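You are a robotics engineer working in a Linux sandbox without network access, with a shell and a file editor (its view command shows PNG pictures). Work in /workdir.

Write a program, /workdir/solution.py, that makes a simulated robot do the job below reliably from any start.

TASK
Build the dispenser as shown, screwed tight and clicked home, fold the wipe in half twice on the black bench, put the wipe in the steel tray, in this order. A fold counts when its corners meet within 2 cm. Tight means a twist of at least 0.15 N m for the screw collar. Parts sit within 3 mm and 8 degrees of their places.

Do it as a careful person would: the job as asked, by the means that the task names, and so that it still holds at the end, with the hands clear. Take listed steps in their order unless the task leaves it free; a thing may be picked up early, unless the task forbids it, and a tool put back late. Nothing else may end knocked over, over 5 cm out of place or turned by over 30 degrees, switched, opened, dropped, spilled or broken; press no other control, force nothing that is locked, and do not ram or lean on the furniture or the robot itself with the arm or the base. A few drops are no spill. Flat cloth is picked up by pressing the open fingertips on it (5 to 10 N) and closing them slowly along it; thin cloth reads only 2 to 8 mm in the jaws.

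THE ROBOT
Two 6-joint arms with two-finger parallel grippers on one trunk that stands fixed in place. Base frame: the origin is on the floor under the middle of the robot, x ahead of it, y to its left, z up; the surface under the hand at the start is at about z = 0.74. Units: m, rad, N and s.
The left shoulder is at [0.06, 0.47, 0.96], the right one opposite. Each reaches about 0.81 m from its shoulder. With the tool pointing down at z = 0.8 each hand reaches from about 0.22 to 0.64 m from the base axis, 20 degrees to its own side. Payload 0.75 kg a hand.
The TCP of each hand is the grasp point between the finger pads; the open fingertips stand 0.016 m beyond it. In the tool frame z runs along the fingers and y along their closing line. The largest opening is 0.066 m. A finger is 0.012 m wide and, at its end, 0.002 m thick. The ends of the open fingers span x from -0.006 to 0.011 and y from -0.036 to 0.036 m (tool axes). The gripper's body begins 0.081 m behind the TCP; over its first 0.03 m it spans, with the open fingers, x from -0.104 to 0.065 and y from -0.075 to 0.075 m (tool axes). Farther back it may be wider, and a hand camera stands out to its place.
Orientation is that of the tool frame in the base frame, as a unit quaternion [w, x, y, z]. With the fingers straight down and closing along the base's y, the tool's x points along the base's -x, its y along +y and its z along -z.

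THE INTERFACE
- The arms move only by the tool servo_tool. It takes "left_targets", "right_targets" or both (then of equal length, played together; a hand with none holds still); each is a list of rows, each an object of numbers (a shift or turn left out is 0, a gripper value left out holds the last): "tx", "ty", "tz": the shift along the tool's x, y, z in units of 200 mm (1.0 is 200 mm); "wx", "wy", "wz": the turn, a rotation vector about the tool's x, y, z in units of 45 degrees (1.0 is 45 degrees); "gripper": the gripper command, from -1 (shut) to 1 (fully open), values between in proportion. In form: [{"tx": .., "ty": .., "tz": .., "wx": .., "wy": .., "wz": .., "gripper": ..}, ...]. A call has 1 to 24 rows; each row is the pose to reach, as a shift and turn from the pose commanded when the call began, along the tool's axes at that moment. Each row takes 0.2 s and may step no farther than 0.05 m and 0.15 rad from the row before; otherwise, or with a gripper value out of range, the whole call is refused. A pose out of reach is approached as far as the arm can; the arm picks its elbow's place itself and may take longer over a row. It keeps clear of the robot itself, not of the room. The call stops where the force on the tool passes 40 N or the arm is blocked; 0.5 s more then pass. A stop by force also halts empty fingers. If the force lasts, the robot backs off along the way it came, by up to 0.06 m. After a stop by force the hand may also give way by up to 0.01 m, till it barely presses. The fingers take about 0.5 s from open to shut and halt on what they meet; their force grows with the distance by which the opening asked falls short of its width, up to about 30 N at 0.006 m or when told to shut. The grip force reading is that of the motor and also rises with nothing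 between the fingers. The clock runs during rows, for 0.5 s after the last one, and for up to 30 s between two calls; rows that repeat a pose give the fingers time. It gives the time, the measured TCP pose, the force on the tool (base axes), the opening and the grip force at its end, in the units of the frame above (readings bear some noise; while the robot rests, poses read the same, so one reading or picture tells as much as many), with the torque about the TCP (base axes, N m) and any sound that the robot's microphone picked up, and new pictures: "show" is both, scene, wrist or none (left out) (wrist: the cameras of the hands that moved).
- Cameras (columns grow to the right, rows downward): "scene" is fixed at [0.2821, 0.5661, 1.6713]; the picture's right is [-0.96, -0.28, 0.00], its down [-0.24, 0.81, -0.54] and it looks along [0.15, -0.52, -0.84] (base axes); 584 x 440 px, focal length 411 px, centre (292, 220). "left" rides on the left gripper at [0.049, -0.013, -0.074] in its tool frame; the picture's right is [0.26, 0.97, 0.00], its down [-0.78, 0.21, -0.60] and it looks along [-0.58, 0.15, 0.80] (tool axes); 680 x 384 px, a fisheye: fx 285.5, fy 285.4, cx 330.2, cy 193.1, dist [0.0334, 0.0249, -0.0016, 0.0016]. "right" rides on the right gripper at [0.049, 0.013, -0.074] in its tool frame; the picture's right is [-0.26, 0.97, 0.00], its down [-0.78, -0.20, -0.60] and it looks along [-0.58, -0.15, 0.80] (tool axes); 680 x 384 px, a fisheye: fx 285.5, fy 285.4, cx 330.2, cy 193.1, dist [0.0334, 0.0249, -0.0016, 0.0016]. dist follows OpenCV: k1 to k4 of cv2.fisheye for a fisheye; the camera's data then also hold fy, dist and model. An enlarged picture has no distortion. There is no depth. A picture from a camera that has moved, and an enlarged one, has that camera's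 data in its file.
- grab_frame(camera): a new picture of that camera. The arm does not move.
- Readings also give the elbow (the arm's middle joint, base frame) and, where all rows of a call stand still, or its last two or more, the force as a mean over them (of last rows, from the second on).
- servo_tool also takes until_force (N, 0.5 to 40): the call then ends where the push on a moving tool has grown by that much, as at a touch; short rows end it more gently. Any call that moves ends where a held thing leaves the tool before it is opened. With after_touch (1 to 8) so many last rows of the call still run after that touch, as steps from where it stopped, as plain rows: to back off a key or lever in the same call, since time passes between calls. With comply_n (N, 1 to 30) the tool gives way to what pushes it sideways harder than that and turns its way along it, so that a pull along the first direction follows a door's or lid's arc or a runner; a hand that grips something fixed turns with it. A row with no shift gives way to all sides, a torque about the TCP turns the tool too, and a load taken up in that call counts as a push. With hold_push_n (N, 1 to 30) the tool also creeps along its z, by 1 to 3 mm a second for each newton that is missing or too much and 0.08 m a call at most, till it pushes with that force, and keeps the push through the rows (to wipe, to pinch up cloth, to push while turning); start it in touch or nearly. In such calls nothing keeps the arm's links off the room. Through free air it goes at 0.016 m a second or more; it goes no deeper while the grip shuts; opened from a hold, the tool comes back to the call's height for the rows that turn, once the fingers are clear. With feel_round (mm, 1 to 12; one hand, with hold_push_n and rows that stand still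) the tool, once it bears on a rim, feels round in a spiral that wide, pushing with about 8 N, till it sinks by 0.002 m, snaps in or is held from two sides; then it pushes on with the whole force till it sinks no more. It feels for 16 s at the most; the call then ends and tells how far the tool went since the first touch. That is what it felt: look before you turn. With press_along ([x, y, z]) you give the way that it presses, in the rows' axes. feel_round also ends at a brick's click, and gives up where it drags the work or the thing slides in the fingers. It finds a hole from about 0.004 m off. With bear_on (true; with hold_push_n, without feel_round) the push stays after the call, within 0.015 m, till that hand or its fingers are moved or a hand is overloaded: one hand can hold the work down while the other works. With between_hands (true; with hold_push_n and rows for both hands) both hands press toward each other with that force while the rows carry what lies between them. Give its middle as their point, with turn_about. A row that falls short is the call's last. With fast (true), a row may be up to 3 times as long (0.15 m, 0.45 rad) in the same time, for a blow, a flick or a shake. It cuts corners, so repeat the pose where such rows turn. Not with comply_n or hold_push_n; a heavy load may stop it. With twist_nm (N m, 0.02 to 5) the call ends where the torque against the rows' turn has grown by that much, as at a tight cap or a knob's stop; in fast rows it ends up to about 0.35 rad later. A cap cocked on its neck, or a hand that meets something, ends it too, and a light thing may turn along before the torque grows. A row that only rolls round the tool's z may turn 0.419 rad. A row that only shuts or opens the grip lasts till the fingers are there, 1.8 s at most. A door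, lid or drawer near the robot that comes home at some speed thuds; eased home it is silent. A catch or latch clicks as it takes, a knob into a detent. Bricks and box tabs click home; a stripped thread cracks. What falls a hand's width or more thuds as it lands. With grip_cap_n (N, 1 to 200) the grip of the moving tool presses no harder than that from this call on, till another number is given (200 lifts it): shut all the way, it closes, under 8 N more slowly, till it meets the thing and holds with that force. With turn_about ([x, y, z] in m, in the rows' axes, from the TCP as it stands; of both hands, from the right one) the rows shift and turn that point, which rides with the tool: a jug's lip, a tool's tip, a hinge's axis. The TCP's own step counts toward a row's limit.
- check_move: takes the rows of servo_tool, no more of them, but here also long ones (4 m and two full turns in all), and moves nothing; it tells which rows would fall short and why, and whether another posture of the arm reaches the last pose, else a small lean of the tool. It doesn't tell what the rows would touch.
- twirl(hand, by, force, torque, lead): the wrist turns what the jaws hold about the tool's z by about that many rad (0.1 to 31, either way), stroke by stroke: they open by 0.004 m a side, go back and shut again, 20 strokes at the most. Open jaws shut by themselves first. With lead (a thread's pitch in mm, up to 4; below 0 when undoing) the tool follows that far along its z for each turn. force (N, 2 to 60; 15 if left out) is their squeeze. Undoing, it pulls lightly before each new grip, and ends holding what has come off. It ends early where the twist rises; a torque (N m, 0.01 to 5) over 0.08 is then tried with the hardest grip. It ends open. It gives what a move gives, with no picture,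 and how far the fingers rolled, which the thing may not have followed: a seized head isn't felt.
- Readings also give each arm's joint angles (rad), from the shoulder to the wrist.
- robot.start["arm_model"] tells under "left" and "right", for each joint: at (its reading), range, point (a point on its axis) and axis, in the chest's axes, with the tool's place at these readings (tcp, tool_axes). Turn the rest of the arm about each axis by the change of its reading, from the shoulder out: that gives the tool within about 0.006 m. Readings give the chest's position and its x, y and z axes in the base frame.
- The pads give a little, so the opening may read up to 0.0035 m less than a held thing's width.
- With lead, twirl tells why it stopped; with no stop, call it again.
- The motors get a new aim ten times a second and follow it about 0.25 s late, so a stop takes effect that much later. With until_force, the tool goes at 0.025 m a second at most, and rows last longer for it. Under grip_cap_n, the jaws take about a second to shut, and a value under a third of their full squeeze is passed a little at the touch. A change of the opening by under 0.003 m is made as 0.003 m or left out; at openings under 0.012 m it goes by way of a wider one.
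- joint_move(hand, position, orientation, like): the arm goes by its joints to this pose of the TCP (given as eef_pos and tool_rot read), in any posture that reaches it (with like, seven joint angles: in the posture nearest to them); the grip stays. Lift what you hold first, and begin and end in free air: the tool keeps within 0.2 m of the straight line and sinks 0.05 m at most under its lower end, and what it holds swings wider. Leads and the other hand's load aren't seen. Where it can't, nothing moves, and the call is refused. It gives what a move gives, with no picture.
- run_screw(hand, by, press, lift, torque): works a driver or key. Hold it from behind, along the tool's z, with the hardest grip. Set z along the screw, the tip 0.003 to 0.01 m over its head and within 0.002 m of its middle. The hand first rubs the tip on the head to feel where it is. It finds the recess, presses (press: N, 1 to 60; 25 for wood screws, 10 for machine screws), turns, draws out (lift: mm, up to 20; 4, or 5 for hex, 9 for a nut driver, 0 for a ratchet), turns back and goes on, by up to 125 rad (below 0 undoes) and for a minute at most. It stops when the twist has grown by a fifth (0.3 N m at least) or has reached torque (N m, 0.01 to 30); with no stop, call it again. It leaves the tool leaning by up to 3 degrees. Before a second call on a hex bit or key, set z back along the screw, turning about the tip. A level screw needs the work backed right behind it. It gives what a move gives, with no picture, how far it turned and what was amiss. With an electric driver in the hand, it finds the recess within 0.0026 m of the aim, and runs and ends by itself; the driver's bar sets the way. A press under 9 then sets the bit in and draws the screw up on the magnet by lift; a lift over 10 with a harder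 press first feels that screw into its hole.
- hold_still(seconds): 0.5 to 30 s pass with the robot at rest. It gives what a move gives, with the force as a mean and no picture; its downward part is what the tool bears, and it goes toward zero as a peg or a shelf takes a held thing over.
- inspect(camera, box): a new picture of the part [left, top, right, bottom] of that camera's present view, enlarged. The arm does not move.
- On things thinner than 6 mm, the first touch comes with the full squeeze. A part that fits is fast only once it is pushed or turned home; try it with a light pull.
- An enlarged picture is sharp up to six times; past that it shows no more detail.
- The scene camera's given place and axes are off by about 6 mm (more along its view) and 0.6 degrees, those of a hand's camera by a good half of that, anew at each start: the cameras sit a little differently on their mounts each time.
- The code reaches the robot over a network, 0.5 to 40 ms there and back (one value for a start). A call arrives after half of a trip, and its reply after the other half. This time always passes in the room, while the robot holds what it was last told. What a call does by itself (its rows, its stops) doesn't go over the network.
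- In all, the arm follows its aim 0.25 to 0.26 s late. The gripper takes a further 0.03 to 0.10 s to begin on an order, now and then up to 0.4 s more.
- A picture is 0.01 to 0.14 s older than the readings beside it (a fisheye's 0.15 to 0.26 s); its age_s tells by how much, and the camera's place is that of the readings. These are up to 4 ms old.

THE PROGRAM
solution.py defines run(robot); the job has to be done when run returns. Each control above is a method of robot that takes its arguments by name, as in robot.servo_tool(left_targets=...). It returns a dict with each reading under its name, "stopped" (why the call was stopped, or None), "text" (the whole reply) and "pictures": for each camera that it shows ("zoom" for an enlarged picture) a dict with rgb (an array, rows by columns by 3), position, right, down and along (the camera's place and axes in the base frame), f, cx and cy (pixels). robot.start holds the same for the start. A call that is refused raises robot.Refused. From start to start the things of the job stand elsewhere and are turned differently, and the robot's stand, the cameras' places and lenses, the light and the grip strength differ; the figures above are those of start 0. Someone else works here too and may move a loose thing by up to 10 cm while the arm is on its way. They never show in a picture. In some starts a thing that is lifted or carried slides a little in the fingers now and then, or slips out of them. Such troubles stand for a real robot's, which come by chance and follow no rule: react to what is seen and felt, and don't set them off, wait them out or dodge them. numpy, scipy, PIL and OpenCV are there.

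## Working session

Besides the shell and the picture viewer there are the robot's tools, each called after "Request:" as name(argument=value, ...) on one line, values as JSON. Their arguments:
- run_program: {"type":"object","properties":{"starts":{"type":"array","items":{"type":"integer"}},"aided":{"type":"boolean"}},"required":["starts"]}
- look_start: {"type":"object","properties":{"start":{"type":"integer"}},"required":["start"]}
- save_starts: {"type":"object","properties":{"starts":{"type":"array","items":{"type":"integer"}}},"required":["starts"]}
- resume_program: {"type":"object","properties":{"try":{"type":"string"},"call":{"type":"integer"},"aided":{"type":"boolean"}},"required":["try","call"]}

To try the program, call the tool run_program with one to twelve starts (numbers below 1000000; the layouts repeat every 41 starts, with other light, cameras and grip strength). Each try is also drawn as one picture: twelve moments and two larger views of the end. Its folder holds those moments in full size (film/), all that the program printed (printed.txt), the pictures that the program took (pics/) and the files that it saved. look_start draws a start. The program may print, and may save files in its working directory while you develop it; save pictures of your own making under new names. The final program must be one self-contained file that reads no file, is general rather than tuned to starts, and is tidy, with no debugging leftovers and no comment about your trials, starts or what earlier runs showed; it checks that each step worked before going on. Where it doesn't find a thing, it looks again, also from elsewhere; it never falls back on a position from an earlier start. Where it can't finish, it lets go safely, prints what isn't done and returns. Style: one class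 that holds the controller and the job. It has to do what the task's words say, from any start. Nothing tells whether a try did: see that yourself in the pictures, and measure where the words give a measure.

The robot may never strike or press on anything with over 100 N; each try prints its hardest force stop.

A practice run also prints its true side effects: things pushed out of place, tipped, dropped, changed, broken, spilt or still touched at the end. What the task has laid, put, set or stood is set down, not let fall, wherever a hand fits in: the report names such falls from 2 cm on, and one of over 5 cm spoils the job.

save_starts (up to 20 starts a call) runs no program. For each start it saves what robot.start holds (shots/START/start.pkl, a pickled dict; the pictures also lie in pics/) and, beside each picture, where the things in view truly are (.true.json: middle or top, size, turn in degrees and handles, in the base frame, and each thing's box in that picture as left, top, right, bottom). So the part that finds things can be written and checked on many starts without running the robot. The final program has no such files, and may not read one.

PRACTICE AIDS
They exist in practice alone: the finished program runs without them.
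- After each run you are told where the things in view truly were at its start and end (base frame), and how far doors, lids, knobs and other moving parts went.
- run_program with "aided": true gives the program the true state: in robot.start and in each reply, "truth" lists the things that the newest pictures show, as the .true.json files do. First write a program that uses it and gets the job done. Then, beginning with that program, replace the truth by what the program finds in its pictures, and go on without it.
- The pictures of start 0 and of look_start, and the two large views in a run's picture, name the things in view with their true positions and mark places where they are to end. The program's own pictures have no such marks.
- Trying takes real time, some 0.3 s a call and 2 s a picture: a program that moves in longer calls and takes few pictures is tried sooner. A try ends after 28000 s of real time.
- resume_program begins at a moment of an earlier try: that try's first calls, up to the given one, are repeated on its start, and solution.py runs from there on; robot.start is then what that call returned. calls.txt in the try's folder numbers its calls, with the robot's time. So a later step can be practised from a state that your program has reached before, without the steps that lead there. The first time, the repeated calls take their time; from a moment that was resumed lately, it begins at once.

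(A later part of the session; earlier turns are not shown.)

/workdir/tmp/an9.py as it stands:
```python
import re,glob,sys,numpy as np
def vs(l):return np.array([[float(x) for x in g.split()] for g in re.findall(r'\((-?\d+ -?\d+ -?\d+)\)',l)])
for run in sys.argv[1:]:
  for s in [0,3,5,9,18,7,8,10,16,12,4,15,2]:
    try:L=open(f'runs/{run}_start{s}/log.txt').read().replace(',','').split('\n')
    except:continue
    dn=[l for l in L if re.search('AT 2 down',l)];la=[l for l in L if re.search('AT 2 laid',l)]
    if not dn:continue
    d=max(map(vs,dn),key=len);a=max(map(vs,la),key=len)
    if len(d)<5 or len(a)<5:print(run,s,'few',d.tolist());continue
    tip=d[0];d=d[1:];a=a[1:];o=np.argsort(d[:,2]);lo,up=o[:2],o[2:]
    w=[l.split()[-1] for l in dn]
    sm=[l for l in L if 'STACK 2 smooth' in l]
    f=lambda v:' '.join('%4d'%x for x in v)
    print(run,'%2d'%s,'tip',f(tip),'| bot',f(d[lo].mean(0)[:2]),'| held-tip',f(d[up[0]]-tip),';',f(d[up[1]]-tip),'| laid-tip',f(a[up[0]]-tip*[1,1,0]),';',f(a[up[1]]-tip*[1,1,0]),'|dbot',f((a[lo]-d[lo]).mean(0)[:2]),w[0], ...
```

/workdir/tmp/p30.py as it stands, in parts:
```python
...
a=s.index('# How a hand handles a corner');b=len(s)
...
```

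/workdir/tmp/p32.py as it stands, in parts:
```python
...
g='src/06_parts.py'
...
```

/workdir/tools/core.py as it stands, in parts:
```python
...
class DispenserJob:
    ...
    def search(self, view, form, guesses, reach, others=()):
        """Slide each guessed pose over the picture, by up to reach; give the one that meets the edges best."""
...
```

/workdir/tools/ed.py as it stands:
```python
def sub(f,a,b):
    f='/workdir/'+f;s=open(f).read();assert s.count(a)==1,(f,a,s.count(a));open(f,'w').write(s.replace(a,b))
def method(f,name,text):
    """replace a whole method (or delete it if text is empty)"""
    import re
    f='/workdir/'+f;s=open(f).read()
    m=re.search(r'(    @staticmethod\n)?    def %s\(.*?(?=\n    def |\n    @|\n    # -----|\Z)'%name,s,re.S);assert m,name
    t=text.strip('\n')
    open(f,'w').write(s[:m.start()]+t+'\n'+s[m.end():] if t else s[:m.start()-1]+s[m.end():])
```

View /workdir/tmp/m.jpg

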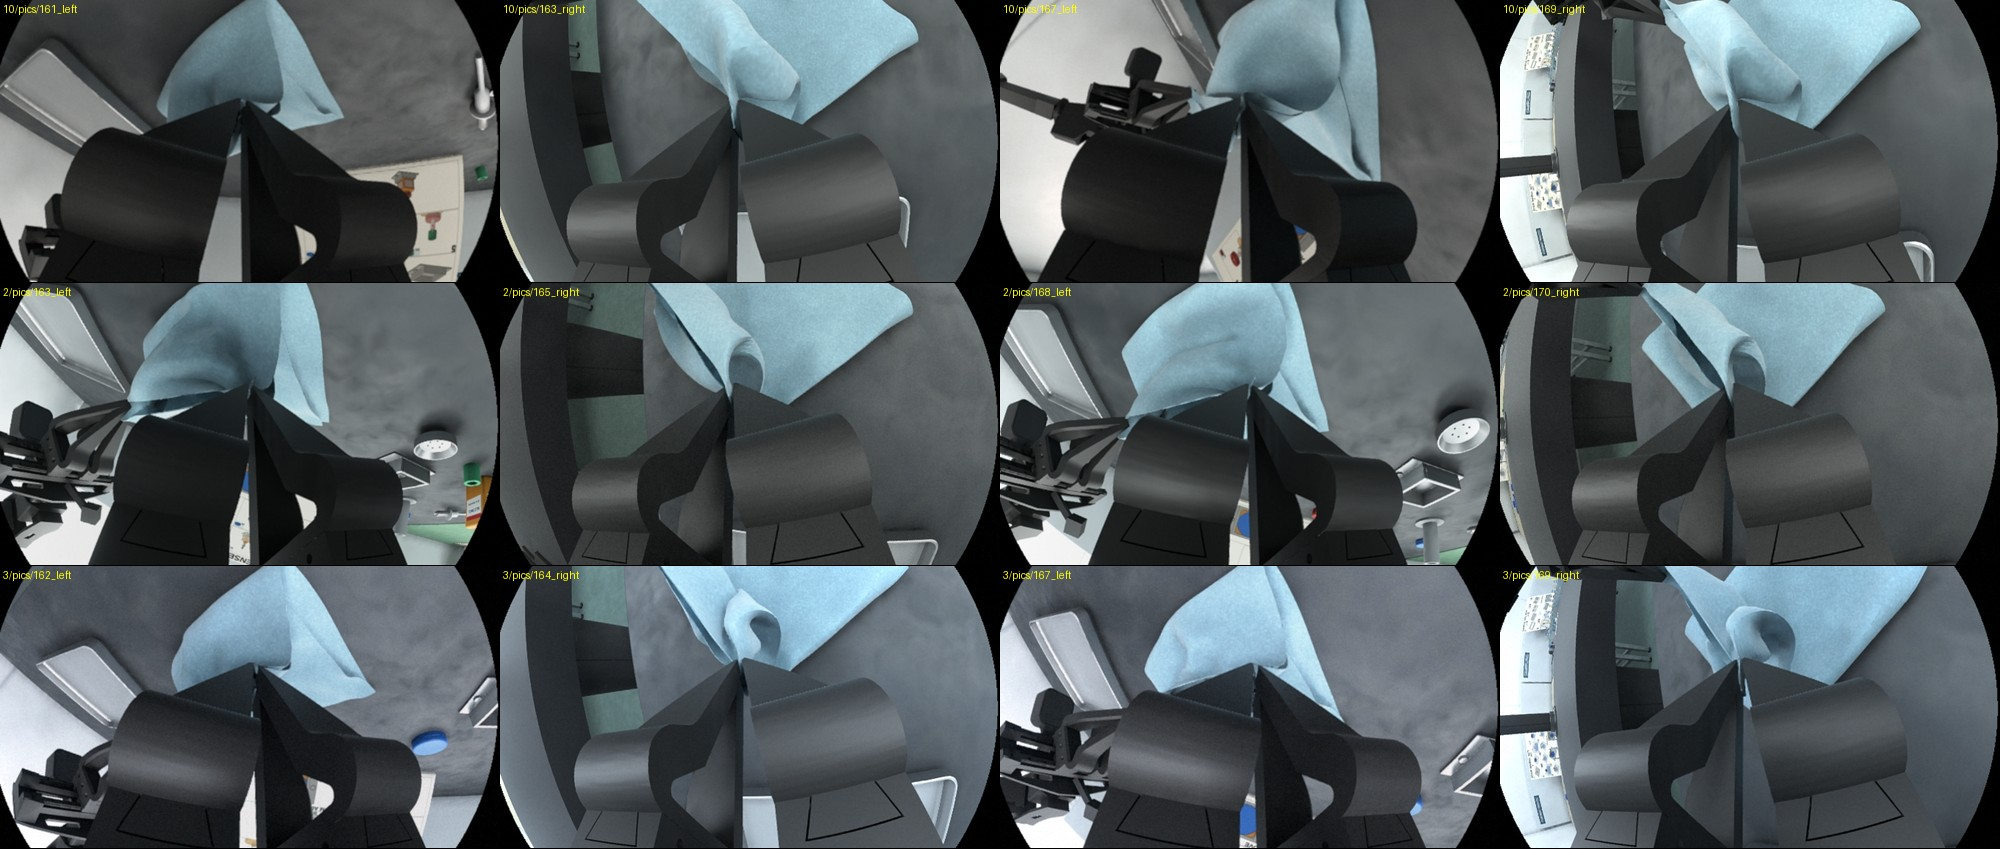

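```bash
cd /workdir && tail -22 tmp/06_parts_024.py | cut -c1-200; for r in 021 023 024; do echo "--- $r"; grep -n -i -E "swivel" runs/${r}_start0/solution.py | cut -c1-200 | head -8; grep -n -A7 "^SECOND_FOLD" runs/${r}_start0/solution.py | cut -c1-220; done; sed -n 1,14p dev/cloth5.py | cut -c1-260;  sed -n 1,14p dev/cloth6.py | cut -c1-260
```

```text
MAP_ORIGIN, MAP_SIZE = np.array([0.05, -0.65, BENCH]), np.array([180, 260, 70])
HAND_PROBES = np.vstack([np.c_[points, np.full(len(points), margin)] for points, margin in
                         [(surface_points(body, 0.026), 0.018) for body in PALM]
                         + [((surface_points(body, 0.02) + Y * OPENING / 2) * [1, side, 1], 0.004)
                            for body in FINGER for side in (1, -1)]])

# How a hand handles a corner of the wipe. Each stop is given from the corner that it is to meet: the fingertips' place
# (along the wipe's side, across toward the other hand, up), their swivel, their lean (along, across) and how much
# that lean matters.
FIRST_FOLD = Record(
    gap=SIDE / 2, bite=0.008, slide=(0.014, 0.014, 0), lean=0.0, care=2,
    lay=[(-0.03, 0.012, 0.29, 0.8, 0, 0, 1), (0.04, 0.012, 0.22, 0.8, 0, 0, 1), (0.16, 0.012, 0.11, 0.8, 0, 0, 1)],
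    close=[(0.08, 0.012, 0.065, 0.4, 0, 0, 1), (0.04, 0.013, 0.035, 0.1, 0, 0, 1), (0.017, 0.015, 0.01, 0, 0, 0, 2)])
SECOND_FOLD = Record(
    gap=0.0725, bite=0.012, slide=(0.008, 0.008, 0), lean=0.7, care=4, haul=0.1,
    lay=[(0.2, 0.016, 0.115, 0, -0.5, 0.5, 2)],
    close=[(0.13, 0.016, 0.12, -0.6, -0.1, 0.5, 1), (0.07, 0.016, 0.09, -1.1, 0.2, 0.5, 1),
           (0.035, 0.016, 0.05, -1.4, 0.4, 0.5, 1), (0.017, 0.016, 0.016, -1.57, 0.45, 0.45, 4)])
TRAY_LAYING = Record(
    gap=np.inf, bite=0.016, slide=(0.008, 0.008, 0), lean=0.0, care=2,
    lay=[(0.145, 0.145, 0.22, 0, 0, 0, 1)], close=[(0.1, 0.1, 0.135, 0, 0, 0, 1), (0.016, 0.016, 0.018, 0, 0, 0, 2)])

--- 021
1652:            swivel = self.swivel * wrap(azimuth(outwards.T) - azimuth(hold.outwards.T))
1654:                              [swivel * min(1, share / 0.9) for share, _ in self.arch], cloud)
1814:    slide, swivel = 0.012, 1  # dev
1919:    j.swivel=[1,0,0.5][k%3];high=k//3%2;slide=[0.012,0][k//6];j.note('VARIANT',j.swivel,high,slide)
--- 023
269:# (along the wipe's side, across toward the other hand, up), their swivel, their lean (along, across) and how much
1646:        target, (*spot, swivel, along, across, care) = route.target, stop
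1647:        yaw = route.yaw + route.turn + swivel * np.sign(np.linalg.det(target))
275:SECOND_FOLD = Record(
276-    gap=0.0725, bite=0.012, slide=(0.008, 0.008, 0), lean=0.7, care=4, haul=0.1,
277-    lay=[(0.2, 0.016, 0.115, 0, -0.5, 0.5, 2)],
278-    close=[(0.13, 0.016, 0.12, -0.6, -0.1, 0.5, 1), (0.07, 0.016, 0.09, -1.1, 0.2, 0.5, 1),
279-           (0.035, 0.016, 0.05, -1.4, 0.4, 0.5, 1), (0.017, 0.016, 0.016, -1.57, 0.45, 0.45, 4)])
280-TRAY_LAYING = Record(
281-    gap=np.inf, bite=0.016, slide=(0.008, 0.008, 0), lean=0.0, care=2,
282-    lay=[(0.145, 0.145, 0.22, 0, 0, 0, 1)], close=[(0.1, 0.1, 0.135, 0, 0, 0, 1), (0.016, 0.016, 0.018, 0, 0, 0, 2)])
--- 024
269:# (along the wipe's side, across toward the other hand, up), their swivel, their lean (along, across) and how much
1646:        target, (*spot, swivel, along, across, care) = route.target, stop
1647:        yaw = route.yaw + route.turn + swivel * np.sign(np.linalg.det(target))
275:SECOND_FOLD = Record(
276-    gap=0.0725, bite=0.012, slide=(0.008, 0.008, 0), lean=0.7, care=4, haul=0.1,
277-    lay=[(0.2, 0.016, 0.115, 0, -0.5, 0.5, 2)],
278-    close=[(0.13, 0.016, 0.12, -0.6, -0.1, 0.5, 1), (0.07, 0.016, 0.09, -1.1, 0.2, 0.5, 1),
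279-           (0.035, 0.016, 0.05, -1.4, 0.4, 0.5, 1), (0.017, 0.016, 0.016, -1.57, 0.45, 0.45, 4)])
280-TRAY_LAYING = Record(
281-    gap=np.inf, bite=0.016, slide=(0.008, 0.008, 0), lean=0.0, care=2,
282-    lay=[(0.145, 0.145, 0.22, 0, 0, 0, 1)], close=[(0.1, 0.1, 0.135, 0, 0, 0, 1), (0.016, 0.016, 0.018, 0, 0, 0, 2)])
def run(robot):
    j=Cloth(robot)
    try:main(j,robot)
    except Exception:j.note(traceback.format_exc());print(traceback.format_exc()[-200:])
VAR=[(22,0.36),(22,1),(11,1),(2,1),(11,0.6),(30,0.36)]
def main(j,robot):
    L,R=j.arms;j.begin();mm=j.mm
    k=[0,3,5,9,18,7,8,10,12,4,15,2].index(j.layout);cloud=j.obstacles()
    order=[np.argmin(norm(j.own+j.gauge-c)) for c in j.wipe]
    def corners():
        c=j.own[order]+j.gauge;c[:,2]=BENCH;return c
    plan=j.plan_first_fold(j.wipe,cloud);idx=plan.hold.indices;out=plan.hold.outwards
    for t in range(5):
        d0,ratio=VAR[(k+t)%6];j.note('VARIANT',d0,ratio);c=corners()[idx]
class Spy:
    def __init__(s,robot,job):s.r=robot;s.j=job;s.start=robot.start;s.Refused=robot.Refused
    def __getattr__(s,name):
        def f(**a):
            r=getattr(s.r,name)(**a)
            for w in r.get('truth',None) or []:
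                if w['name']=='wipe' and r.get('pictures'):s.j.own=np.array(w['own_corners']);s.j.wc=np.array(w['centre']);s.j.hull=np.array(w['corners'])
            return r
        return f
def rel(j,C,P):return (apply(inverse(C),np.array(P))*1000).round().astype(int).tolist()
def seen(j,route,miss):
    c=j.own+j.gauge;d=(c-route.target[:3,3]);low=d[(d[:,2]<0.02)&(norm(d)<0.1)]
    t=(low.mean(0)*[1,1,0]) if len(low) else None
    R=route.target[:3,:3]
```

```bash
cd /workdir && python tmp/an9.py 024 025 027 028 | cut -c1-150; ls runs/024_start10 | tr '\n' ' '
```

```text
024  0 tip   15   16   19 | bot    1    1 | held-tip   -7   -8   -1 ;    0   -2    8 | laid-tip  -10   25    5 ;   -8    0   19 |dbot   -5   16 1.8 | 
024  5 tip   15   13   20 | bot    1   -5 | held-tip   -5   -8    0 ;   11    8   31 | laid-tip  -34    6   15 ;  -55   12   18 |dbot    2    7 2.3 | 
024  9 tip   14   14   20 | bot   -1    2 | held-tip   20   21   -1 ;  -14    8   21 | laid-tip   16   26   16 ;  -35   34    1 |dbot   -1   11 2.3 | 
024 18 few [[10.0, 11.0, 18.0], [34.0, 52.0, 12.0], [66.0, -58.0, 3.0]]
024  7 tip    9   18   25 | bot    0   -2 | held-tip   -5   -2    3 ;   -2    3    8 | laid-tip  -35   20   12 ;  -23   14   21 |dbot  -10   25 1.5 | 
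024 8 few [[18.0, 14.0, 14.0], [73.0, 7.0, 14.0], [7.0, 62.0, 2.0], [-10.0, 85.0, 1.0]]
024 10 tip   15   16   20 | bot   -2    2 | held-tip   38   16  -13 ;    2    3   -1 | laid-tip   21   42   18 ;    5   19   16 |dbot    8   24 1.0 | 
024 12 tip   18   20   15 | bot   -3    2 | held-tip    7    0    2 ;   -2  -10    6 | laid-tip   12   -3   36 ;  -12  -17   26 |dbot   11  -11 2.3 | 
024 4 few [[16.0, 15.0, 19.0], [16.0, 13.0, 20.0], [-7.0, 81.0, 2.0], [-7.0, 29.0, 1.0], [9.0, 8.0, 20.0]]
024  2 tip   22   13   18 | bot   -1    2 | held-tip  -14  -14   -4 ;  -14  -12   16 | laid-tip    4    2   11 ;  -48   11   19 |dbot   -1   18 3.0 | 
025  0 tip   24   17   30 | bot    0    0 | held-tip    2    2   14 ;   -1    3   16 | laid-tip  -30  -39   11 ;  -43  -41    9 |dbot    1    0 2.2 | 
025  3 tip   17   14   27 | bot   -2    0 | held-tip   -4   -3    7 ;    6    6    9 | laid-tip  -58  -15    6 ;   -5    3   33 |dbot   -6    4 2.2 | 
025  5 tip   21   10   22 | bot    7   10 | held-tip    0    5   -6 ;    5    0    4 | laid-tip  -34   -4   15 ;  -30   -5   19 |dbot    0    0 2.0 | 
025  9 tip   21   13   25 | bot    2    4 | held-tip   -3   -1    5 ;    4   -1    5 | laid-tip  -71   -1   19 ;  -59    5   15 |dbot   -3    7 1.9 | 
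025 18 tip   26   13   40 | bot   -2    5 | held-tip    2    1    1 ;    2    1    7 | laid-tip  -69   -8   17 ;  -20   -5   25 |dbot    1   -2 1.3 | 
025  7 tip   24   12   37 | bot    0   -8 | held-tip    0    2    8 ;    1    3   10 | laid-tip  -64  -39    9 ;  -44  -20    4 |dbot    0   -1 1.9 | 
025  8 tip   28   11   37 | bot    1    8 | held-tip  -16    6   -5 ;    5   -4    7 | laid-tip  -43   -7   20 ;  -42  -15   21 |dbot    0    0 2.2 | 
025 10 tip   27   11   37 | bot    0    4 | held-tip    2   -3    5 ;    3   -5    9 | laid-tip  -66  -22   10 ;  -50  -19   11 |dbot   -1   -1 2.4 | 
025 12 few [[26.0, 12.0, 17.0], [-8.0, -16.0, 1.0], [9.0, 15.0, 7.0]]
025  4 tip   19   14   26 | bot    2    5 | held-tip    6    3   11 ;    2   -2   15 | laid-tip  -23  -17   30 ;  -50   -8   18 |dbot   -2    9 2.0 | 
025 15 tip   21   13   24 | bot   -4   -1 | held-tip    7   -2    3 ;    8   -4    5 | laid-tip   -4   -4    8 ;   24   -2   13 |dbot    0    0 1.5 | 
025  2 tip   21   14   26 | bot    0    1 | held-tip  -10    6  -10 ;    6   -7    8 | laid-tip  -35    2   16 ;   44    3   11 |dbot    0    0 2.2 | 
027  0 tip   31   19   26 | bot  -18    0 | held-tip   -6   -2   -4 ;   19    9   -3 | laid-tip  -31   15   12 ;  -24   43   15 |dbot   -1    3 2.9 | 
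027  3 tip   32   15   22 | bot   -9    2 | held-tip  -14   -6   11 ;    3   -4   11 | laid-tip  -48  -11    7 ;  -32   -6   28 |dbot    0    4 1.8 | 
027  5 tip   28   15   25 | bot  -12    0 | held-tip   -1    3    1 ;    1    3   11 | laid-tip  -16   -3   32 ;   22  -16   20 |dbot    0    4 1.7 | 
027  9 tip   29   19   23 | bot   -9    6 | held-tip   -1    1    1 ;    1   -3    9 | laid-tip  -47    5   11 ;  -18    7   37 |dbot   -2    0 2.7 | 
027 18 tip   42   15   37 | bot  -17   -2 | held-tip   -1    1   -1 ;    2    0   15 | laid-tip  -19  -17   39 ;    7  -24   36 |dbot    0    0 2.6 | 
027  7 tip   67   11   41 | bot    0   -1 | held-tip   11   -5    0 ;   17  -12    6 | laid-tip  -34    2   36 ;  -22  -19   27 |dbot    0    0 1.5 | 
027 8 few [[111.0, 11.0, 67.0], [3.0, 7.0, 2.0], [107.0, 8.0, 70.0], [-3.0, -2.0, 1.0]]
027 10 tip   38   13   32 | bot    1    1 | held-tip   -3   25  -18 ;    4    2    0 | laid-tip    3   15   10 ;  -26  -11   21 |dbot    0    0 0.2 | 
027  4 tip   29   15   16 | bot  -18   -3 | held-tip    3   -3    5 ;    7   -4    7 | laid-tip  -29  -11   33 ;  -27   -6   20 |dbot    1   -7 1.8 | 
027 15 tip   22   20   20 | bot  -22    7 | held-tip   -3    0   -1 ;    8   17    0 | laid-tip  -25   16   31 ;   -9   30   31 |dbot   -2   17 2.8 | 
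027  2 tip   26   16   16 | bot  -20    4 | held-tip    7   -4    4 ;    7   -5    9 | laid-tip  -26  -13   20 ;  -22   -9   23 |dbot    0    5 1.6 | 
028  0 tip   69    3   31 | bot    1   -1 | held-tip   -2    1    1 ;    6    0    3 | laid-tip  -31    8   26 ;   13  -23   13 |dbot    0    0 1.4 | 
028  3 tip   30   15   24 | bot    0    5 | held-tip    0   -2    6 ;   19    3    8 | laid-tip  -57  -10    2 ;  -40  -25   14 |dbot    1   -1 2.5 | 
028  5 tip   27   15   22 | bot   -6    3 | held-tip  -65   42   -6 ;   14   11    1 | laid-tip  -64   43   18 ;   12   12   27 |dbot    0    0 2.2 | 
028 18 tip   28   15   25 | bot   -4    8 | held-tip    6   -2    7 ;    5   -2    8 | laid-tip  -17  -13    9 ;  -26  -14   10 |dbot    0    0 1.3 | 
028  7 tip   27   13   22 | bot    2    1 | held-tip    4   -1    3 ;    6   -3    8 | laid-tip  -13  -10   17 ;   -5  -12   17 |dbot    0   -1 1.5 | 
028 10 tip   29   13   23 | bot   -5    4 | held-tip    5    0    3 ;    5    0    5 | laid-tip  -12   -1   31 ;    3   -6   27 |dbot    0    0 1.9 | 
028 4 few [[90.0, 5.0, 54.0], [5.0, 6.0, 2.0], [91.0, 8.0, 49.0], [104.0, -3.0, 65.0], [-2.0, 4.0, 1.0]]
028 15 tip   30   17   25 | bot   -7    7 | held-tip    9   12   -8 ;   -2    2    0 | laid-tip  -31  -38   24 ;  -56  -14   15 |dbot    0    1 2.5 | 
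028  2 tip   29   14   21 | bot   -2   -3 | held-tip   -1   -5    6 ;    9   -5    7 | laid-tip  -17  -13    9 ;   -1  -16   17 |dbot    0    0 2.0 | 
calls.txt film film.png log.txt pics printed.txt solution.py t00.pkl t00_corner.jpg t01.pkl t01_corner.jpg t02_held.jpg t03_held.jpg t04_top.jpg t05_crease.jpg t06.pkl t06_corner.jpg t07.pkl t07_corner.jpg t08_mid.jpg t09.pkl t09_corner.jpg t10.pkl t10_corner.jpg t11_down.jpg t12_down.jpg t13_down.jpg t14_laid.jpg t15_laid.jpg t16_fold1.jpg t17.pkl t17_wipe.jpg t18.pkl t18_corner.jpg t19.pkl t19_corner.jpg t20_held.jpg t21_held.jpg t22_top.jpg t23_crease.jpg t24.pkl t24_corner.jpg t25.pkl t25_corner.jpg t26_mid.jpg t27.pkl t27_corner.jpg t28.pkl t28_corner.jpg t29_down.jpg t30_down.jpg t31_down.jpg t32_laid.jpg t33_laid.jpg t34_fold2.jpg t35.pkl t35_wipe.jpg t36.pkl t36_corner.jpg t37_held.jpg t38_top.jpg t39_laid.jpg t40_tray.jpg 
```

```bash
cd /workdir && cat > tmp/an10.py <<'E'
import re,glob,sys,numpy as np
def vs(l):return np.array([[float(x) for x in g.split()] for g in re.findall(r'\((-?\d+ -?\d+ -?\d+)\)',l)])
f=lambda v:' '.join('%3d'%x for x in v)
A={'l':[],'r':[]}
for run in sys.argv[1:]:
  for s in [0,3,5,9,18,7,8,10,16,12,4,15,2]:
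    try:L=open(f'runs/{run}_start{s}/log.txt').read().replace(',','').split('\n')
    except:continue
    out=''
    for h in 'lr':
        dn=[l for l in L if re.search('AT 1 down '+h,l)];la=[l for l in L if re.search('AT 1 laid '+h,l)]
        if not dn:continue
        d=vs(dn[0]);a=vs(la[0])
        if len(d)!=3 or len(a)!=3:out+=' few'+' '*50;continue
        tip=d[0];d=d[1:];a=a[1:];lo,up=np.argsort(d[:,2])
        r=np.r_[d[lo][:2],d[up]-tip,(a[up]-tip)[:2],(a[lo]-d[lo])[:2],(a[up]-a[lo])[:2]];A[h].append(r)
        out+=' || '+f(r[:2])+' h'+f(r[2:5])+' l'+f(r[5:7])+' db'+f(r[7:9])+' ='+f(r[9:])
    print(run,'%2d'%s,out)
for h in A:print(h,np.median(A[h],0),(1.48*np.median(abs(A[h]-np.median(A[h],0)),0)).round(1))
E
python tmp/an10.py 030 031 032
```

```text
030  0  ||   1  16 h -3  -6  -2 l -6   1 db  0   0 = 11   0 ||   0  15 h -9  -5   6 l  4  -7 db  0   0 = 17  -7
030  3  ||   4   2 h-10 -12  -5 l-16 -11 db  0   0 = -2   3 ||  -7   0 h-11  -8   3 l-19  -9 db  0   0 =  3   6
030  5  ||   3   1 h -3  -6   1 l-12 -11 db  0   0 = -1   3 ||  -5   0 h-11  -6   2 l-11 -10 db  0   0 =  8   3
030  9  ||   5   0 h -6  -6   5 l-11  -6 db  0   0 = -2  11 ||  -7   2 h -5  -5  -4 l  1  -5 db  0   0 = 22   7
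030 18  ||   3   0 h -6 -11  -8 l -3 -15 db  0   0 = 14   2 ||   0   2 h -3  -1 -13 l-15 -10 db  0   0 = -1   3
030  7  ||   4  -1 h -8  -9   2 l-13  -8 db  0   1 =  0   8 ||  -8   3 h-10  -7  -1 l-11  -6 db -2   0 = 12   6
030  8  ||   3   1 h -5 -12 -10 l-14 -23 db  0   0 =  4  -6 ||  -8   0 h -3  -5  -7 l -3  17 db  1   0 = 17  33
030 10  ||   5   2 h -5  -5  10 l-14  -8 db -1   0 = -1   6 ||  -6   0 h-10  -8   2 l-20  -8 db  0   0 =  1   8
030 16  ||   7   1 h -9 -11  -5 l -9 -16 db  0   0 =  0   0 || -12   5 h-10  -8   4 l-29   3 db  0   0 = -2  14
030  4  ||   1   2 h-11 -12  -7 l-16 -11 db  0   0 =  0   3 ||  -3  -1 h -8 -10   2 l-11 -12 db  0   0 =  6   6
030 15  ||   4  -1 h -5  -7   2 l -7  -7 db  0   0 =  5   9 || -10   2 h-10  -7  -3 l-10  -3 db  0   0 = 13  10
030  2  ||   4   0 h -9  -7   5 l -9 -14 db  0   0 =  4   0 ||  -3   2 h -3  -6   1 l-12   1 db  0   0 =  4  12
031  0  ||   3   1 h -3  -9  -7 l -3 -14 db  0   0 = 15   0 ||  -3  -1 h-10  -6  -3 l-17  -6 db  0   0 =  9   9
031  3  ||   4   3 h -9  -8   5 l-12  -8 db  0   0 =  7   5 ||  -8  -2 h-11  -9   1 l-18  -7 db  0   0 = 12  10
031  5  ||   3   0 h -7  -8   6 l -5 -12 db  0   0 = 15   4 ||  -3   1 h -9  -7   0 l-22  -8 db  0   0 =  3   6
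031  9  ||   3   2 h -6  -7   4 l -9  -8 db  0   0 = 10   6 ||   0  -1 h -7  -7  -5 l  3  -3 db  0   0 = 26  12
031 18  ||   3  -1 h -8 -10   0 l-13 -10 db  0   0 =  9   8 ||  -3   1 h  3  -5 -13 l 10   9 db  0   0 = 35  23
031  7  ||   4   0 h -6  -9  -4 l-13  -8 db  0   0 =  7   7 ||  -3   1 h-12  -7   2 l-11  -7 db  0   0 = 14   6
031  8  ||   1  -1 h  0  -8 -14 l -4 -12 db  0   0 = 21   5 ||   0   3 h -4  -5  -2 l-20  -8 db  0   0 =  3   4
031 10  ||   4   0 h -8  -9  -1 l-15 -16 db  0   1 =  7  -1 ||  -3   1 h-11  -8   2 l-24  -4 db  0   0 =  2  10
031 16  ||   1   2 h -8  -8   2 l -7 -10 db  0   0 = 13   2 ||  -2  -1 h -6  -6   3 l -7   1 db  0   0 = 16  17
031  4  ||   1   1 h-10  -9   4 l-13 -11 db  0   0 = 10   5 ||  -1   2 h -6  -8   2 l -9  -5 db  0   0 = 15   7
031 15  ||   4  -1 h -5  -6   4 l -7 -13 db  0   0 = 12   4 ||  -3   3 h -9  -6   0 l -7   6 db  0   0 = 19  17
031  2  ||   4   0 h-11  -9  -3 l -6 -16 db  0   0 = 12  -2 ||  -1   2 h -3  -6   1 l-15  -2 db  0   0 =  8  11
032  0  ||   3   1 h -5  -8   1 l-11 -12 db  0   0 = 10   2 ||  -2   1 h -9  -5  -2 l-16  -3 db -2   0 =  9   9
032  3  ||   3   1 h-10 -10  -1 l-16 -13 db  0   0 =  8   2 ||  -4   0 h-11  -9   2 l-17 -10 db  0   0 = 10   5
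032  5  ||   1   0 h -3  -6   0 l-23  -6 db  0   0 =  0   8 ||  -1   1 h-12  -8   0 l-18  -7 db  0   0 =  5   7
032  9  ||   3   1 h -8 -10   0 l  0 -15 db  0   0 = 19   0 ||  -4   1 h -4  -3  -5 l-14  -3 db  0   0 = 12  10
032 18  ||   2  -1 h -5  -8  -6 l-17 -10 db  0   0 =  5   8 ||  -1   1 h -3   1 -13 l-11  -8 db  0   0 = 13   5
032  7  ||   0   0 h -8  -9   0 l-13 -11 db  0   0 = 11   5 ||  -4   0 h-12  -7   2 l -7  -5 db  0   0 = 20   9
032  8  ||   0  -1 h-12  -8   7 l-20 -18 db  0   0 =  7   1 ||   2   2 h -6  -5  -2 l  6  20 db  0   0 = 27  33
032 10  ||   5   0 h -4  -5   1 l -7 -13 db  0   0 = 10   3 ||  -5   3 h -6  -2   2 l-11  -3 db  0   0 = 17   7
032 16  ||   3   0 h-13 -10   1 l-14 -15 db  0   0 = 10  -1 ||   0   3 h  1   2  17 l-18   3 db  0   0 =  5  13
032  4  ||  -1   2 h -6 -10  -7 l -8 -14 db  0   0 = 18   1 ||  -5   0 h -7 -10   3 l-13  -9 db  1   0 = 14   8
032 15  ||   2  -1 h -5  -5   3 l -2 -13 db  0   0 = 22   3 ||  -6   2 h -8  -5  -4 l -9  -3 db  0   0 = 19  10
032  2  ||   5   2 h-11  -8   2 l -3 -12 db  0   0 = 14   0 ||  -2   4 h -1  -5   1 l-16   2 db  0   0 =  8  12
l [  3.    0.   -6.5  -8.    0.5 -11.  -12.    0.    0.    9.5   3. ] [1.5 1.5 2.2 2.2 5.2 5.9 3.  0.  0.  6.7 4.4]
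r [ -3.    1.   -8.   -6.    1.  -11.5  -5.    0.    0.   12.    9. ] [3.  1.5 4.4 1.5 3.  6.7 4.4 0.  0.  8.1 4.4]
```

```bash
cd /workdir && cat tmp/p32.py | cut -c1-250; cat tools/dry.py | cut -c1-200 | head -60; cat src/50_plan.py
```

```text
import sys;sys.path.insert(0,'tools')
from ed import *
f='src/70_wipe.py'
method(f,'slide','''    def astride(self, corner, pin, spot):
        """The best stance of either hand with a fingertip on each of two spots in a corner's frame."""
        line, options = corner[:3, :3] @ (spot - pin), []
        for arm in self.arms:
            way = azimuth(corner[:3, 3] - arm.shoulder)
            for yaw in way + wrap(azimuth(line) - way + np.array([-0.5, 0.5]) * np.pi):
                leans = np.outer(np.arange(-20, 21) * 0.05, heading(yaw))
                options.append(self.stance(arm, corner, np.inf, [(pin + spot) / 2], yaw, leans, norm(leans) ** 2, norm(line)))
        return min(options, key=lambda option: option.cost)

    def stroke(self, corner, pin, start, end, hover=0.0):
        """Pin the wipe with one fingertip while the other slides from start to end, all given in a corner's frame."""
        pin, start, end = (np.r_[spot[:2], 0] for spot in (pin, start, end))
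        stance = self.astride(corner, pin, max(start, end, key=lambda spot: norm(spot - pin)))
        arm, lean, poses = stance.arm, stance.lean @ heading(stance.yaw), []
        spots = np.linspace(start, end, int(norm(end - start) / 0.005) + 2)
        for spot in spots:
            line = corner[:3, :3] @ (spot - pin)
            yaw = stance.yaw + wrap(azimuth(line) + np.pi / 2 - stance.yaw, np.pi)
            point = apply(corner, (pin + spot) / 2) + heading(yaw) * np.clip(lean / 30, -0.005, 0.005)
            poses.append(turned(self.tiptoe(point, yaw, heading(yaw) * lean), np.cross(unit(line), Z) * hover, apply(corner, pin)))
        widths = np.clip(norm(spots - pin) - 0.002, 0.013, OPENING)
        self.note('stroke', arm.name, stance.cost, lean, pin[:2], start[:2], end[:2])  # dev
        self.make_way(arm, corner)
        self.travel(arm, shifted(poses[0], Z * 0.035), widths[0])
        self.touch_down(arm, shifted(poses[0], Z * 0.002))
        self.probe('wipe', 'touch', [arm])  # dev
        shift = offset(poses[0], self.tool(arm), TIP)[:3] - Z * 0.0005
        path = [self.joints(arm, shifted(T, shift)) for T in poses + poses[-1:]]
        self.drive([(arm, path + self.loading(arm, TIP, 3), np.r_[widths, widths[-1]])], free=False, steady=True)
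        self.note('stroked', *[apply(inverse(corner) @ self.tool(arm), TIP + Y * s * (arm.width / 2 + 0.001)) for s in (1, -1)], arm.force)  # dev
        self.probe('wipe', 'slid', [arm])  # dev
        self.move(arm, shifted(self.tool(arm), Z * 0.03), speed=0.008, free=False, steady=True)

    def make_way(self, arm, corner):
        """Take the other hand away if it is near a corner where this one is to work."""
        other = self.arms[arm is self.left]
        if norm(self.tool(other)[:3, 3] - corner[:3, 3]) < 0.27:
            self.park(other)
''')
method(f,'plan_laying','''    def plan_laying(self, outline, limit=100):
        """How to draw the folded wipe by its closed corner over the rim of the tray and into its middle."""
        best, tray, source = Record(cost=np.inf), self.places['tray'].pose, self.corner(outline, 2, 3)
        for way in np.pi / 2 + wrap(azimuth(tray[:, 0]), np.pi / 2) + np.array([-0.6, 0.6]):
            change = wrap(way - self.bisector(source))
            target = pose(tray[:3, 3] - heading(way) * 0.105, turn(Z * change) @ source[:3, :3])
            tail = apply(source, (0.07, 0.07, 0)) - target[:3, 3]
            cost = 2 * change ** 2 + 30 * np.cross(tail, heading(way))[2] ** 2
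            route = self.plan_route(self.right, source, target, TRAY_LAYING, min(limit, best.cost) - cost)
            if route.cost < np.inf:
                best = Record(cost=cost + route.cost, routes=[route], result=apply(target @ inverse(source), outline))
        return best
''')
sub(f,"miss = None if route.style is TRAY_LAYING else self.find_corner(arm, route.source, 0.04)","miss = self.find_corner(arm, route.source, 0.04)")
sub(f,"if route.arm.width < 0.0006]","if not 0.0006 < route.arm.width < 0.012]")
g='src/06_parts.py'
s=open(g).read();i=s.index('TRAY_LAYING')
open(g,'w').write(s[:i]+'''TRAY_LAYING = Record(
    gap=np.inf, facing=(1, 1, 0), opening=OPENING, bite=(0.012, 0.012, 0), slide=(0.01, 0.01, 0), lean=(0, 0, 0), care=2,
    slack=0.024, drift=0,
    legs=[([(0.19, 0.19, 0.045, 0, 0, 0, 1)], 0.014, 0),
          ([(0.11, 0.11, 0.045, 0, 0, 0, 1), (0.05, 0.05, 0.03, 0, 0, 0, 1), (0.015, 0.015, 0.014, 0, 0, 0, 2)], 0.014, 0)])
''')
"""Run solution.py against a crude stand-in robot, to catch coding slips."""
import sys,os,pickle,runpy,numpy as np,copy,shutil
from scipy.spatial.transform import Rotation as R
class Robot:
    class Refused(Exception):pass
    def __init__(s,n):
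        s.start=pickle.load(open(f'/workdir/shots/{n}/start.pkl','rb'));s.st={k:v for k,v in s.start.items() if k!='pictures'}
        import json,glob
        t=json.load(open(glob.glob(f'/workdir/shots/{n}/pics/*scene*.true.json')[0]));s.truth=s.start['truth']=t if isinstance(t,list) else t.get('things',t.get('truth'))
        s.T={a:s.pose(s.st[a+'_eef_pos'],s.st[a+'_tool_rot']) for a in('left','right')};s.T0=copy.deepcopy(s.T)
    def pose(s,p,q):
        T=np.eye(4);T[:3,3]=p;T[:3,:3]=R.from_quat([*q[1:],q[0]]).as_matrix();return T
    def reply(s,**more):
        for a,T in s.T.items():
            q=R.from_matrix(T[:3,:3]).as_quat();s.st[a+'_eef_pos']=T[:3,3].tolist();s.st[a+'_tool_rot']=[q[3],*q[:3]]
        return dict(s.st,stopped=None,text='',truth=s.truth,**more)
    def servo_tool(s,left_targets=None,right_targets=None,**o):
        if left_targets and right_targets:assert len(left_targets)==len(right_targets)
        for a,rows in(('left',left_targets),('right',right_targets)):
            if not rows:continue
            assert len(rows)<=24;last=np.eye(4)
            for r in rows:
                S=np.eye(4);S[:3,3]=[r.get(k,0)*.2 for k in('tx','ty','tz')];S[:3,:3]=R.from_rotvec([r.get(k,0)*np.pi/4 for k in('wx','wy','wz')]).as_matrix()
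                D=np.linalg.inv(last)@S;last=S
                if max(np.linalg.norm(D[:3,3])/.05,R.from_matrix(D[:3,:3]).magnitude()/.15)>(3 if o.get('fast') else 1):raise s.Refused('long row')
                if 'gripper' in r:s.st[a+'_grip_width']=max(0.002,(r['gripper']+1)*.033)
            s.T[a]=s.T[a]@last
        s.st['clock']+=0.5+0.2*len(left_targets or right_targets)
        return s.reply()
    def hold_still(s,seconds):s.st['clock']+=seconds;return s.reply()
    def joint_move(s,hand,position,orientation,like):s.T[hand]=s.pose(position,orientation);return s.reply()
    def pic(s,c):
        p=dict(s.start['pictures'][c])
        if c in s.T:
            D=s.T[c]@np.linalg.inv(s.T0[c]);p['position']=D[:3,:3]@p['position']+D[:3,3]
            for k in('right','down','along'):p[k]=D[:3,:3]@p[k]
        return p
    def grab_frame(s,camera):return s.reply(pictures={camera:s.pic(camera)})
    def inspect(s,camera,box):return s.reply(pictures={'zoom':s.pic(camera)})
if __name__=='__main__':
    shutil.rmtree('/workdir/tmp/dry',ignore_errors=True);os.makedirs('/workdir/tmp/dry');os.chdir('/workdir/tmp/dry')
    g={};exec(compile(open('/workdir/solution.py').read(),'/workdir/solution.py','exec'),g);J=g['DispenserJob'];old=J.find_wipe
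    def find_wipe(j,*a,**k):
        w=j.wipe.copy()
        try:r=old(j,*a,**k)
        finally:j.wipe=w
        return r
    J.find_wipe=find_wipe
    g['run'](Robot(int(sys.argv[1])))

    # ------------------------------------------------------------------ keeping clear

    def obstacles(self, *spared):
        """Points on all that stands on the bench, but for the named things."""
        return np.vstack([ROBOT_STAND] + [apply(T, form.skin) for form, T in self.others(*spared) if form.bodies])

    @staticmethod
    def hand_points(T, opening):
        return apply(T, np.vstack([PALM_SKIN] + [(FINGER_SKIN + Y * opening / 2) * [1, side, 1] for side in (1, -1)]))

    def clearance(self, arm, T, opening, cloud, held=None):
        """Least room between the points and the arm at this pose, with what it holds; the palm keeps 8 mm more."""
        local = apply(inverse(T), cloud)
        local = local[norm(local + Z * 0.07) < 0.21]
        beside = local[norm(local + Z * 0.03) < 0.11]
        beside[:, 1] = np.abs(beside[:, 1]) - opening / 2
        tests = [(planes, local, 0.008) for planes in PALM_FACES] + [(planes, beside, 0) for planes in FINGER_FACES]
        rooms = [(points @ planes[:, :3].T + planes[:, 3]).max(1).min() - more for planes, points, more in tests if len(points)]
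        if held and len(local):
            inside, corners = apply(inverse(held.pose), local), held.form.corners
            rooms.append(np.maximum(corners.min(0) - inside, inside - corners.max(0)).max(1).min())
            rooms.append(apply(T @ held.pose, corners)[:, 2].min() - BENCH)
        q = self.joints(arm, T)
        forearm = -heading(q[0]) * np.sin(q[1] + q[2]) - Z * np.cos(q[1] + q[2])
        high = cloud[cloud[:, 2] > BENCH + 0.06] - apply(T, -Z * arm.lengths[2])
        rooms.append(norm(high - np.outer(np.clip(high @ forearm, 0, arm.lengths[1]), forearm)).min() - 0.045)
        return min(0.04, apply(T, np.vstack(PALM))[:, 2].min() - BENCH - 0.006, *rooms)

    def travel(self, arm, goal, opening=None):
        """Go to a pose in free air, over what stands in the way."""
        self.anchor(arm)
        other = self.left if arm is self.right else self.right
        start, cloud = self.tool(arm), np.vstack([self.obstacles(), self.hand_points(self.tool(other), other.width)])
        width = arm.width if opening is None else max(arm.width, opening)
        wanted = min(0.02, *[self.clearance(arm, T, width, cloud, arm.held) - 0.003 for T in (start, goal)])
        top = max(start[2, 3], goal[2, 3])
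        detours = [[]] + [[shifted(T, Z * (top + rise - T[2, 3]) - X * back * (T[0, 3] > 0.45)) for T in (start, goal)]
                          for rise, back in ((0, 0), (0.04, 0), (0.08, 0), (0.04, 0.06), (0.12, 0), (0.12, 0.08))]
        best = (-np.inf, None)
        for detour in detours:
            stops = [start] + [T for T in detour if min(norm((T - end)[:3, 3]) for end in (start, goal)) > 0.004] + [goal]
            path = np.vstack([self.line(arm, b, a) for a, b in zip(stops, stops[1:])])
            poses = [self.tool(arm, q) for q in path]
            room = min(self.clearance(arm, T, width, cloud, arm.held) - 0.05 * max(0, self.strain(arm, T) - 1.2) for T in poses)
            if room > best[0]:
                best = (room, path)
            if room >= wanted:
                break
        return self.drive([(arm, best[1], opening)], relax=True)

    def effort(self, arm, T, opening, cloud, rise):
        """Cost of coming down to a pose from so far above it; infinite if the arm can't or would hit something."""
        above = shifted(T, Z * rise)
        strain = max(self.strain(arm, T), self.strain(arm, above))
        if strain >= 1:
            return np.inf
        room = min(self.clearance(arm, shifted(T, Z * up), opening, cloud) for up in {0, min(0.012, rise), rise})
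        return np.inf if room < 0.0005 else 2 * strain ** 2 + 0.005 / room

    # ------------------------------------------------------------------ choosing grasps

    @staticmethod
    def grasp(height, roll, pitch):
        """The tool's pose in a part's frame: across its diameter at a height, pitched away from its axis."""
        R = turn(Z * roll) @ turn(Y * pitch) @ downward(0)
        return pose(Z * height - R @ PAD, R)

    @staticmethod
    def off_bench(T, opening):
        """The pose, raised if the fingertips would come too near the bench."""
        tips = apply(T, block((-1, 9), (-500 * opening - 2, 500 * opening + 2), (16,)))
        return shifted(T, Z * max(0, BENCH + 0.003 - tips[:, 2].min()))

    def plan_transfer(self, arm, name, grip, source, targets, rise, upright):
        """The best way to take a part from its pose to one of the target poses, or None.

        upright tells how much it matters that the tool stays near the part's axis.
        """
        height, span = grip
        opening, cloud = min(OPENING, span + 0.015), self.obstacles(name)
        level = azimuth(source[2, :3]) if abs(source[2, 2]) < 0.98 else azimuth(source[:3, :3].T @ (source[:3, 3] - arm.shoulder))
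        options = []
        for pitch in np.radians(np.arange(-150, 151, 10)):
            end_on = 0.8 * np.exp(-((pitch - 0.5) / 0.22) ** 2)     # seen along its axis, a part's tilt doesn't show
            for roll in level + np.arange(24) * np.pi / 12:
                T = self.off_bench(source @ self.grasp(height, roll, pitch), opening)
                if T[2, 2] < -0.6 and self.strain(arm, T) < 1:
                    twist = abs(self.joints(arm, T)[5] - arm.q[5])
                    cost = upright * pitch ** 2 + end_on + np.arccos(-T[2, 2]) ** 2 + 3 * T[2, 1] ** 2 + 0.04 * twist
                    options.append((cost, roll, pitch, T))
        best, ends = Record(cost=np.inf), {}
        for cost, roll, pitch, T in sorted(options, key=lambda option: option[0]):
            if cost < best.cost:
                cost += self.effort(arm, T, opening, cloud, 0.05)
            if cost >= best.cost:
                continue
            key = (roll if name == 'bottle' else 0.0, pitch)
            if key not in ends:
                poses = [target @ self.grasp(height, *key) for target in targets]
                ends[key] = [(self.effort(arm, end, opening, cloud, rise), end) for end in poses if end[2, 2] < -0.3]
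            for effort, end in ends[key]:
                total = cost + effort + 0.04 * np.abs(self.joints(arm, end) - self.joints(arm, T))[3:].sum()
                if total < best.cost:
                    best = Record(cost=total, start=T, end=end, pitch=pitch, point=Z * height, span=span, opening=opening)
        return best if best.cost < np.inf else None
```

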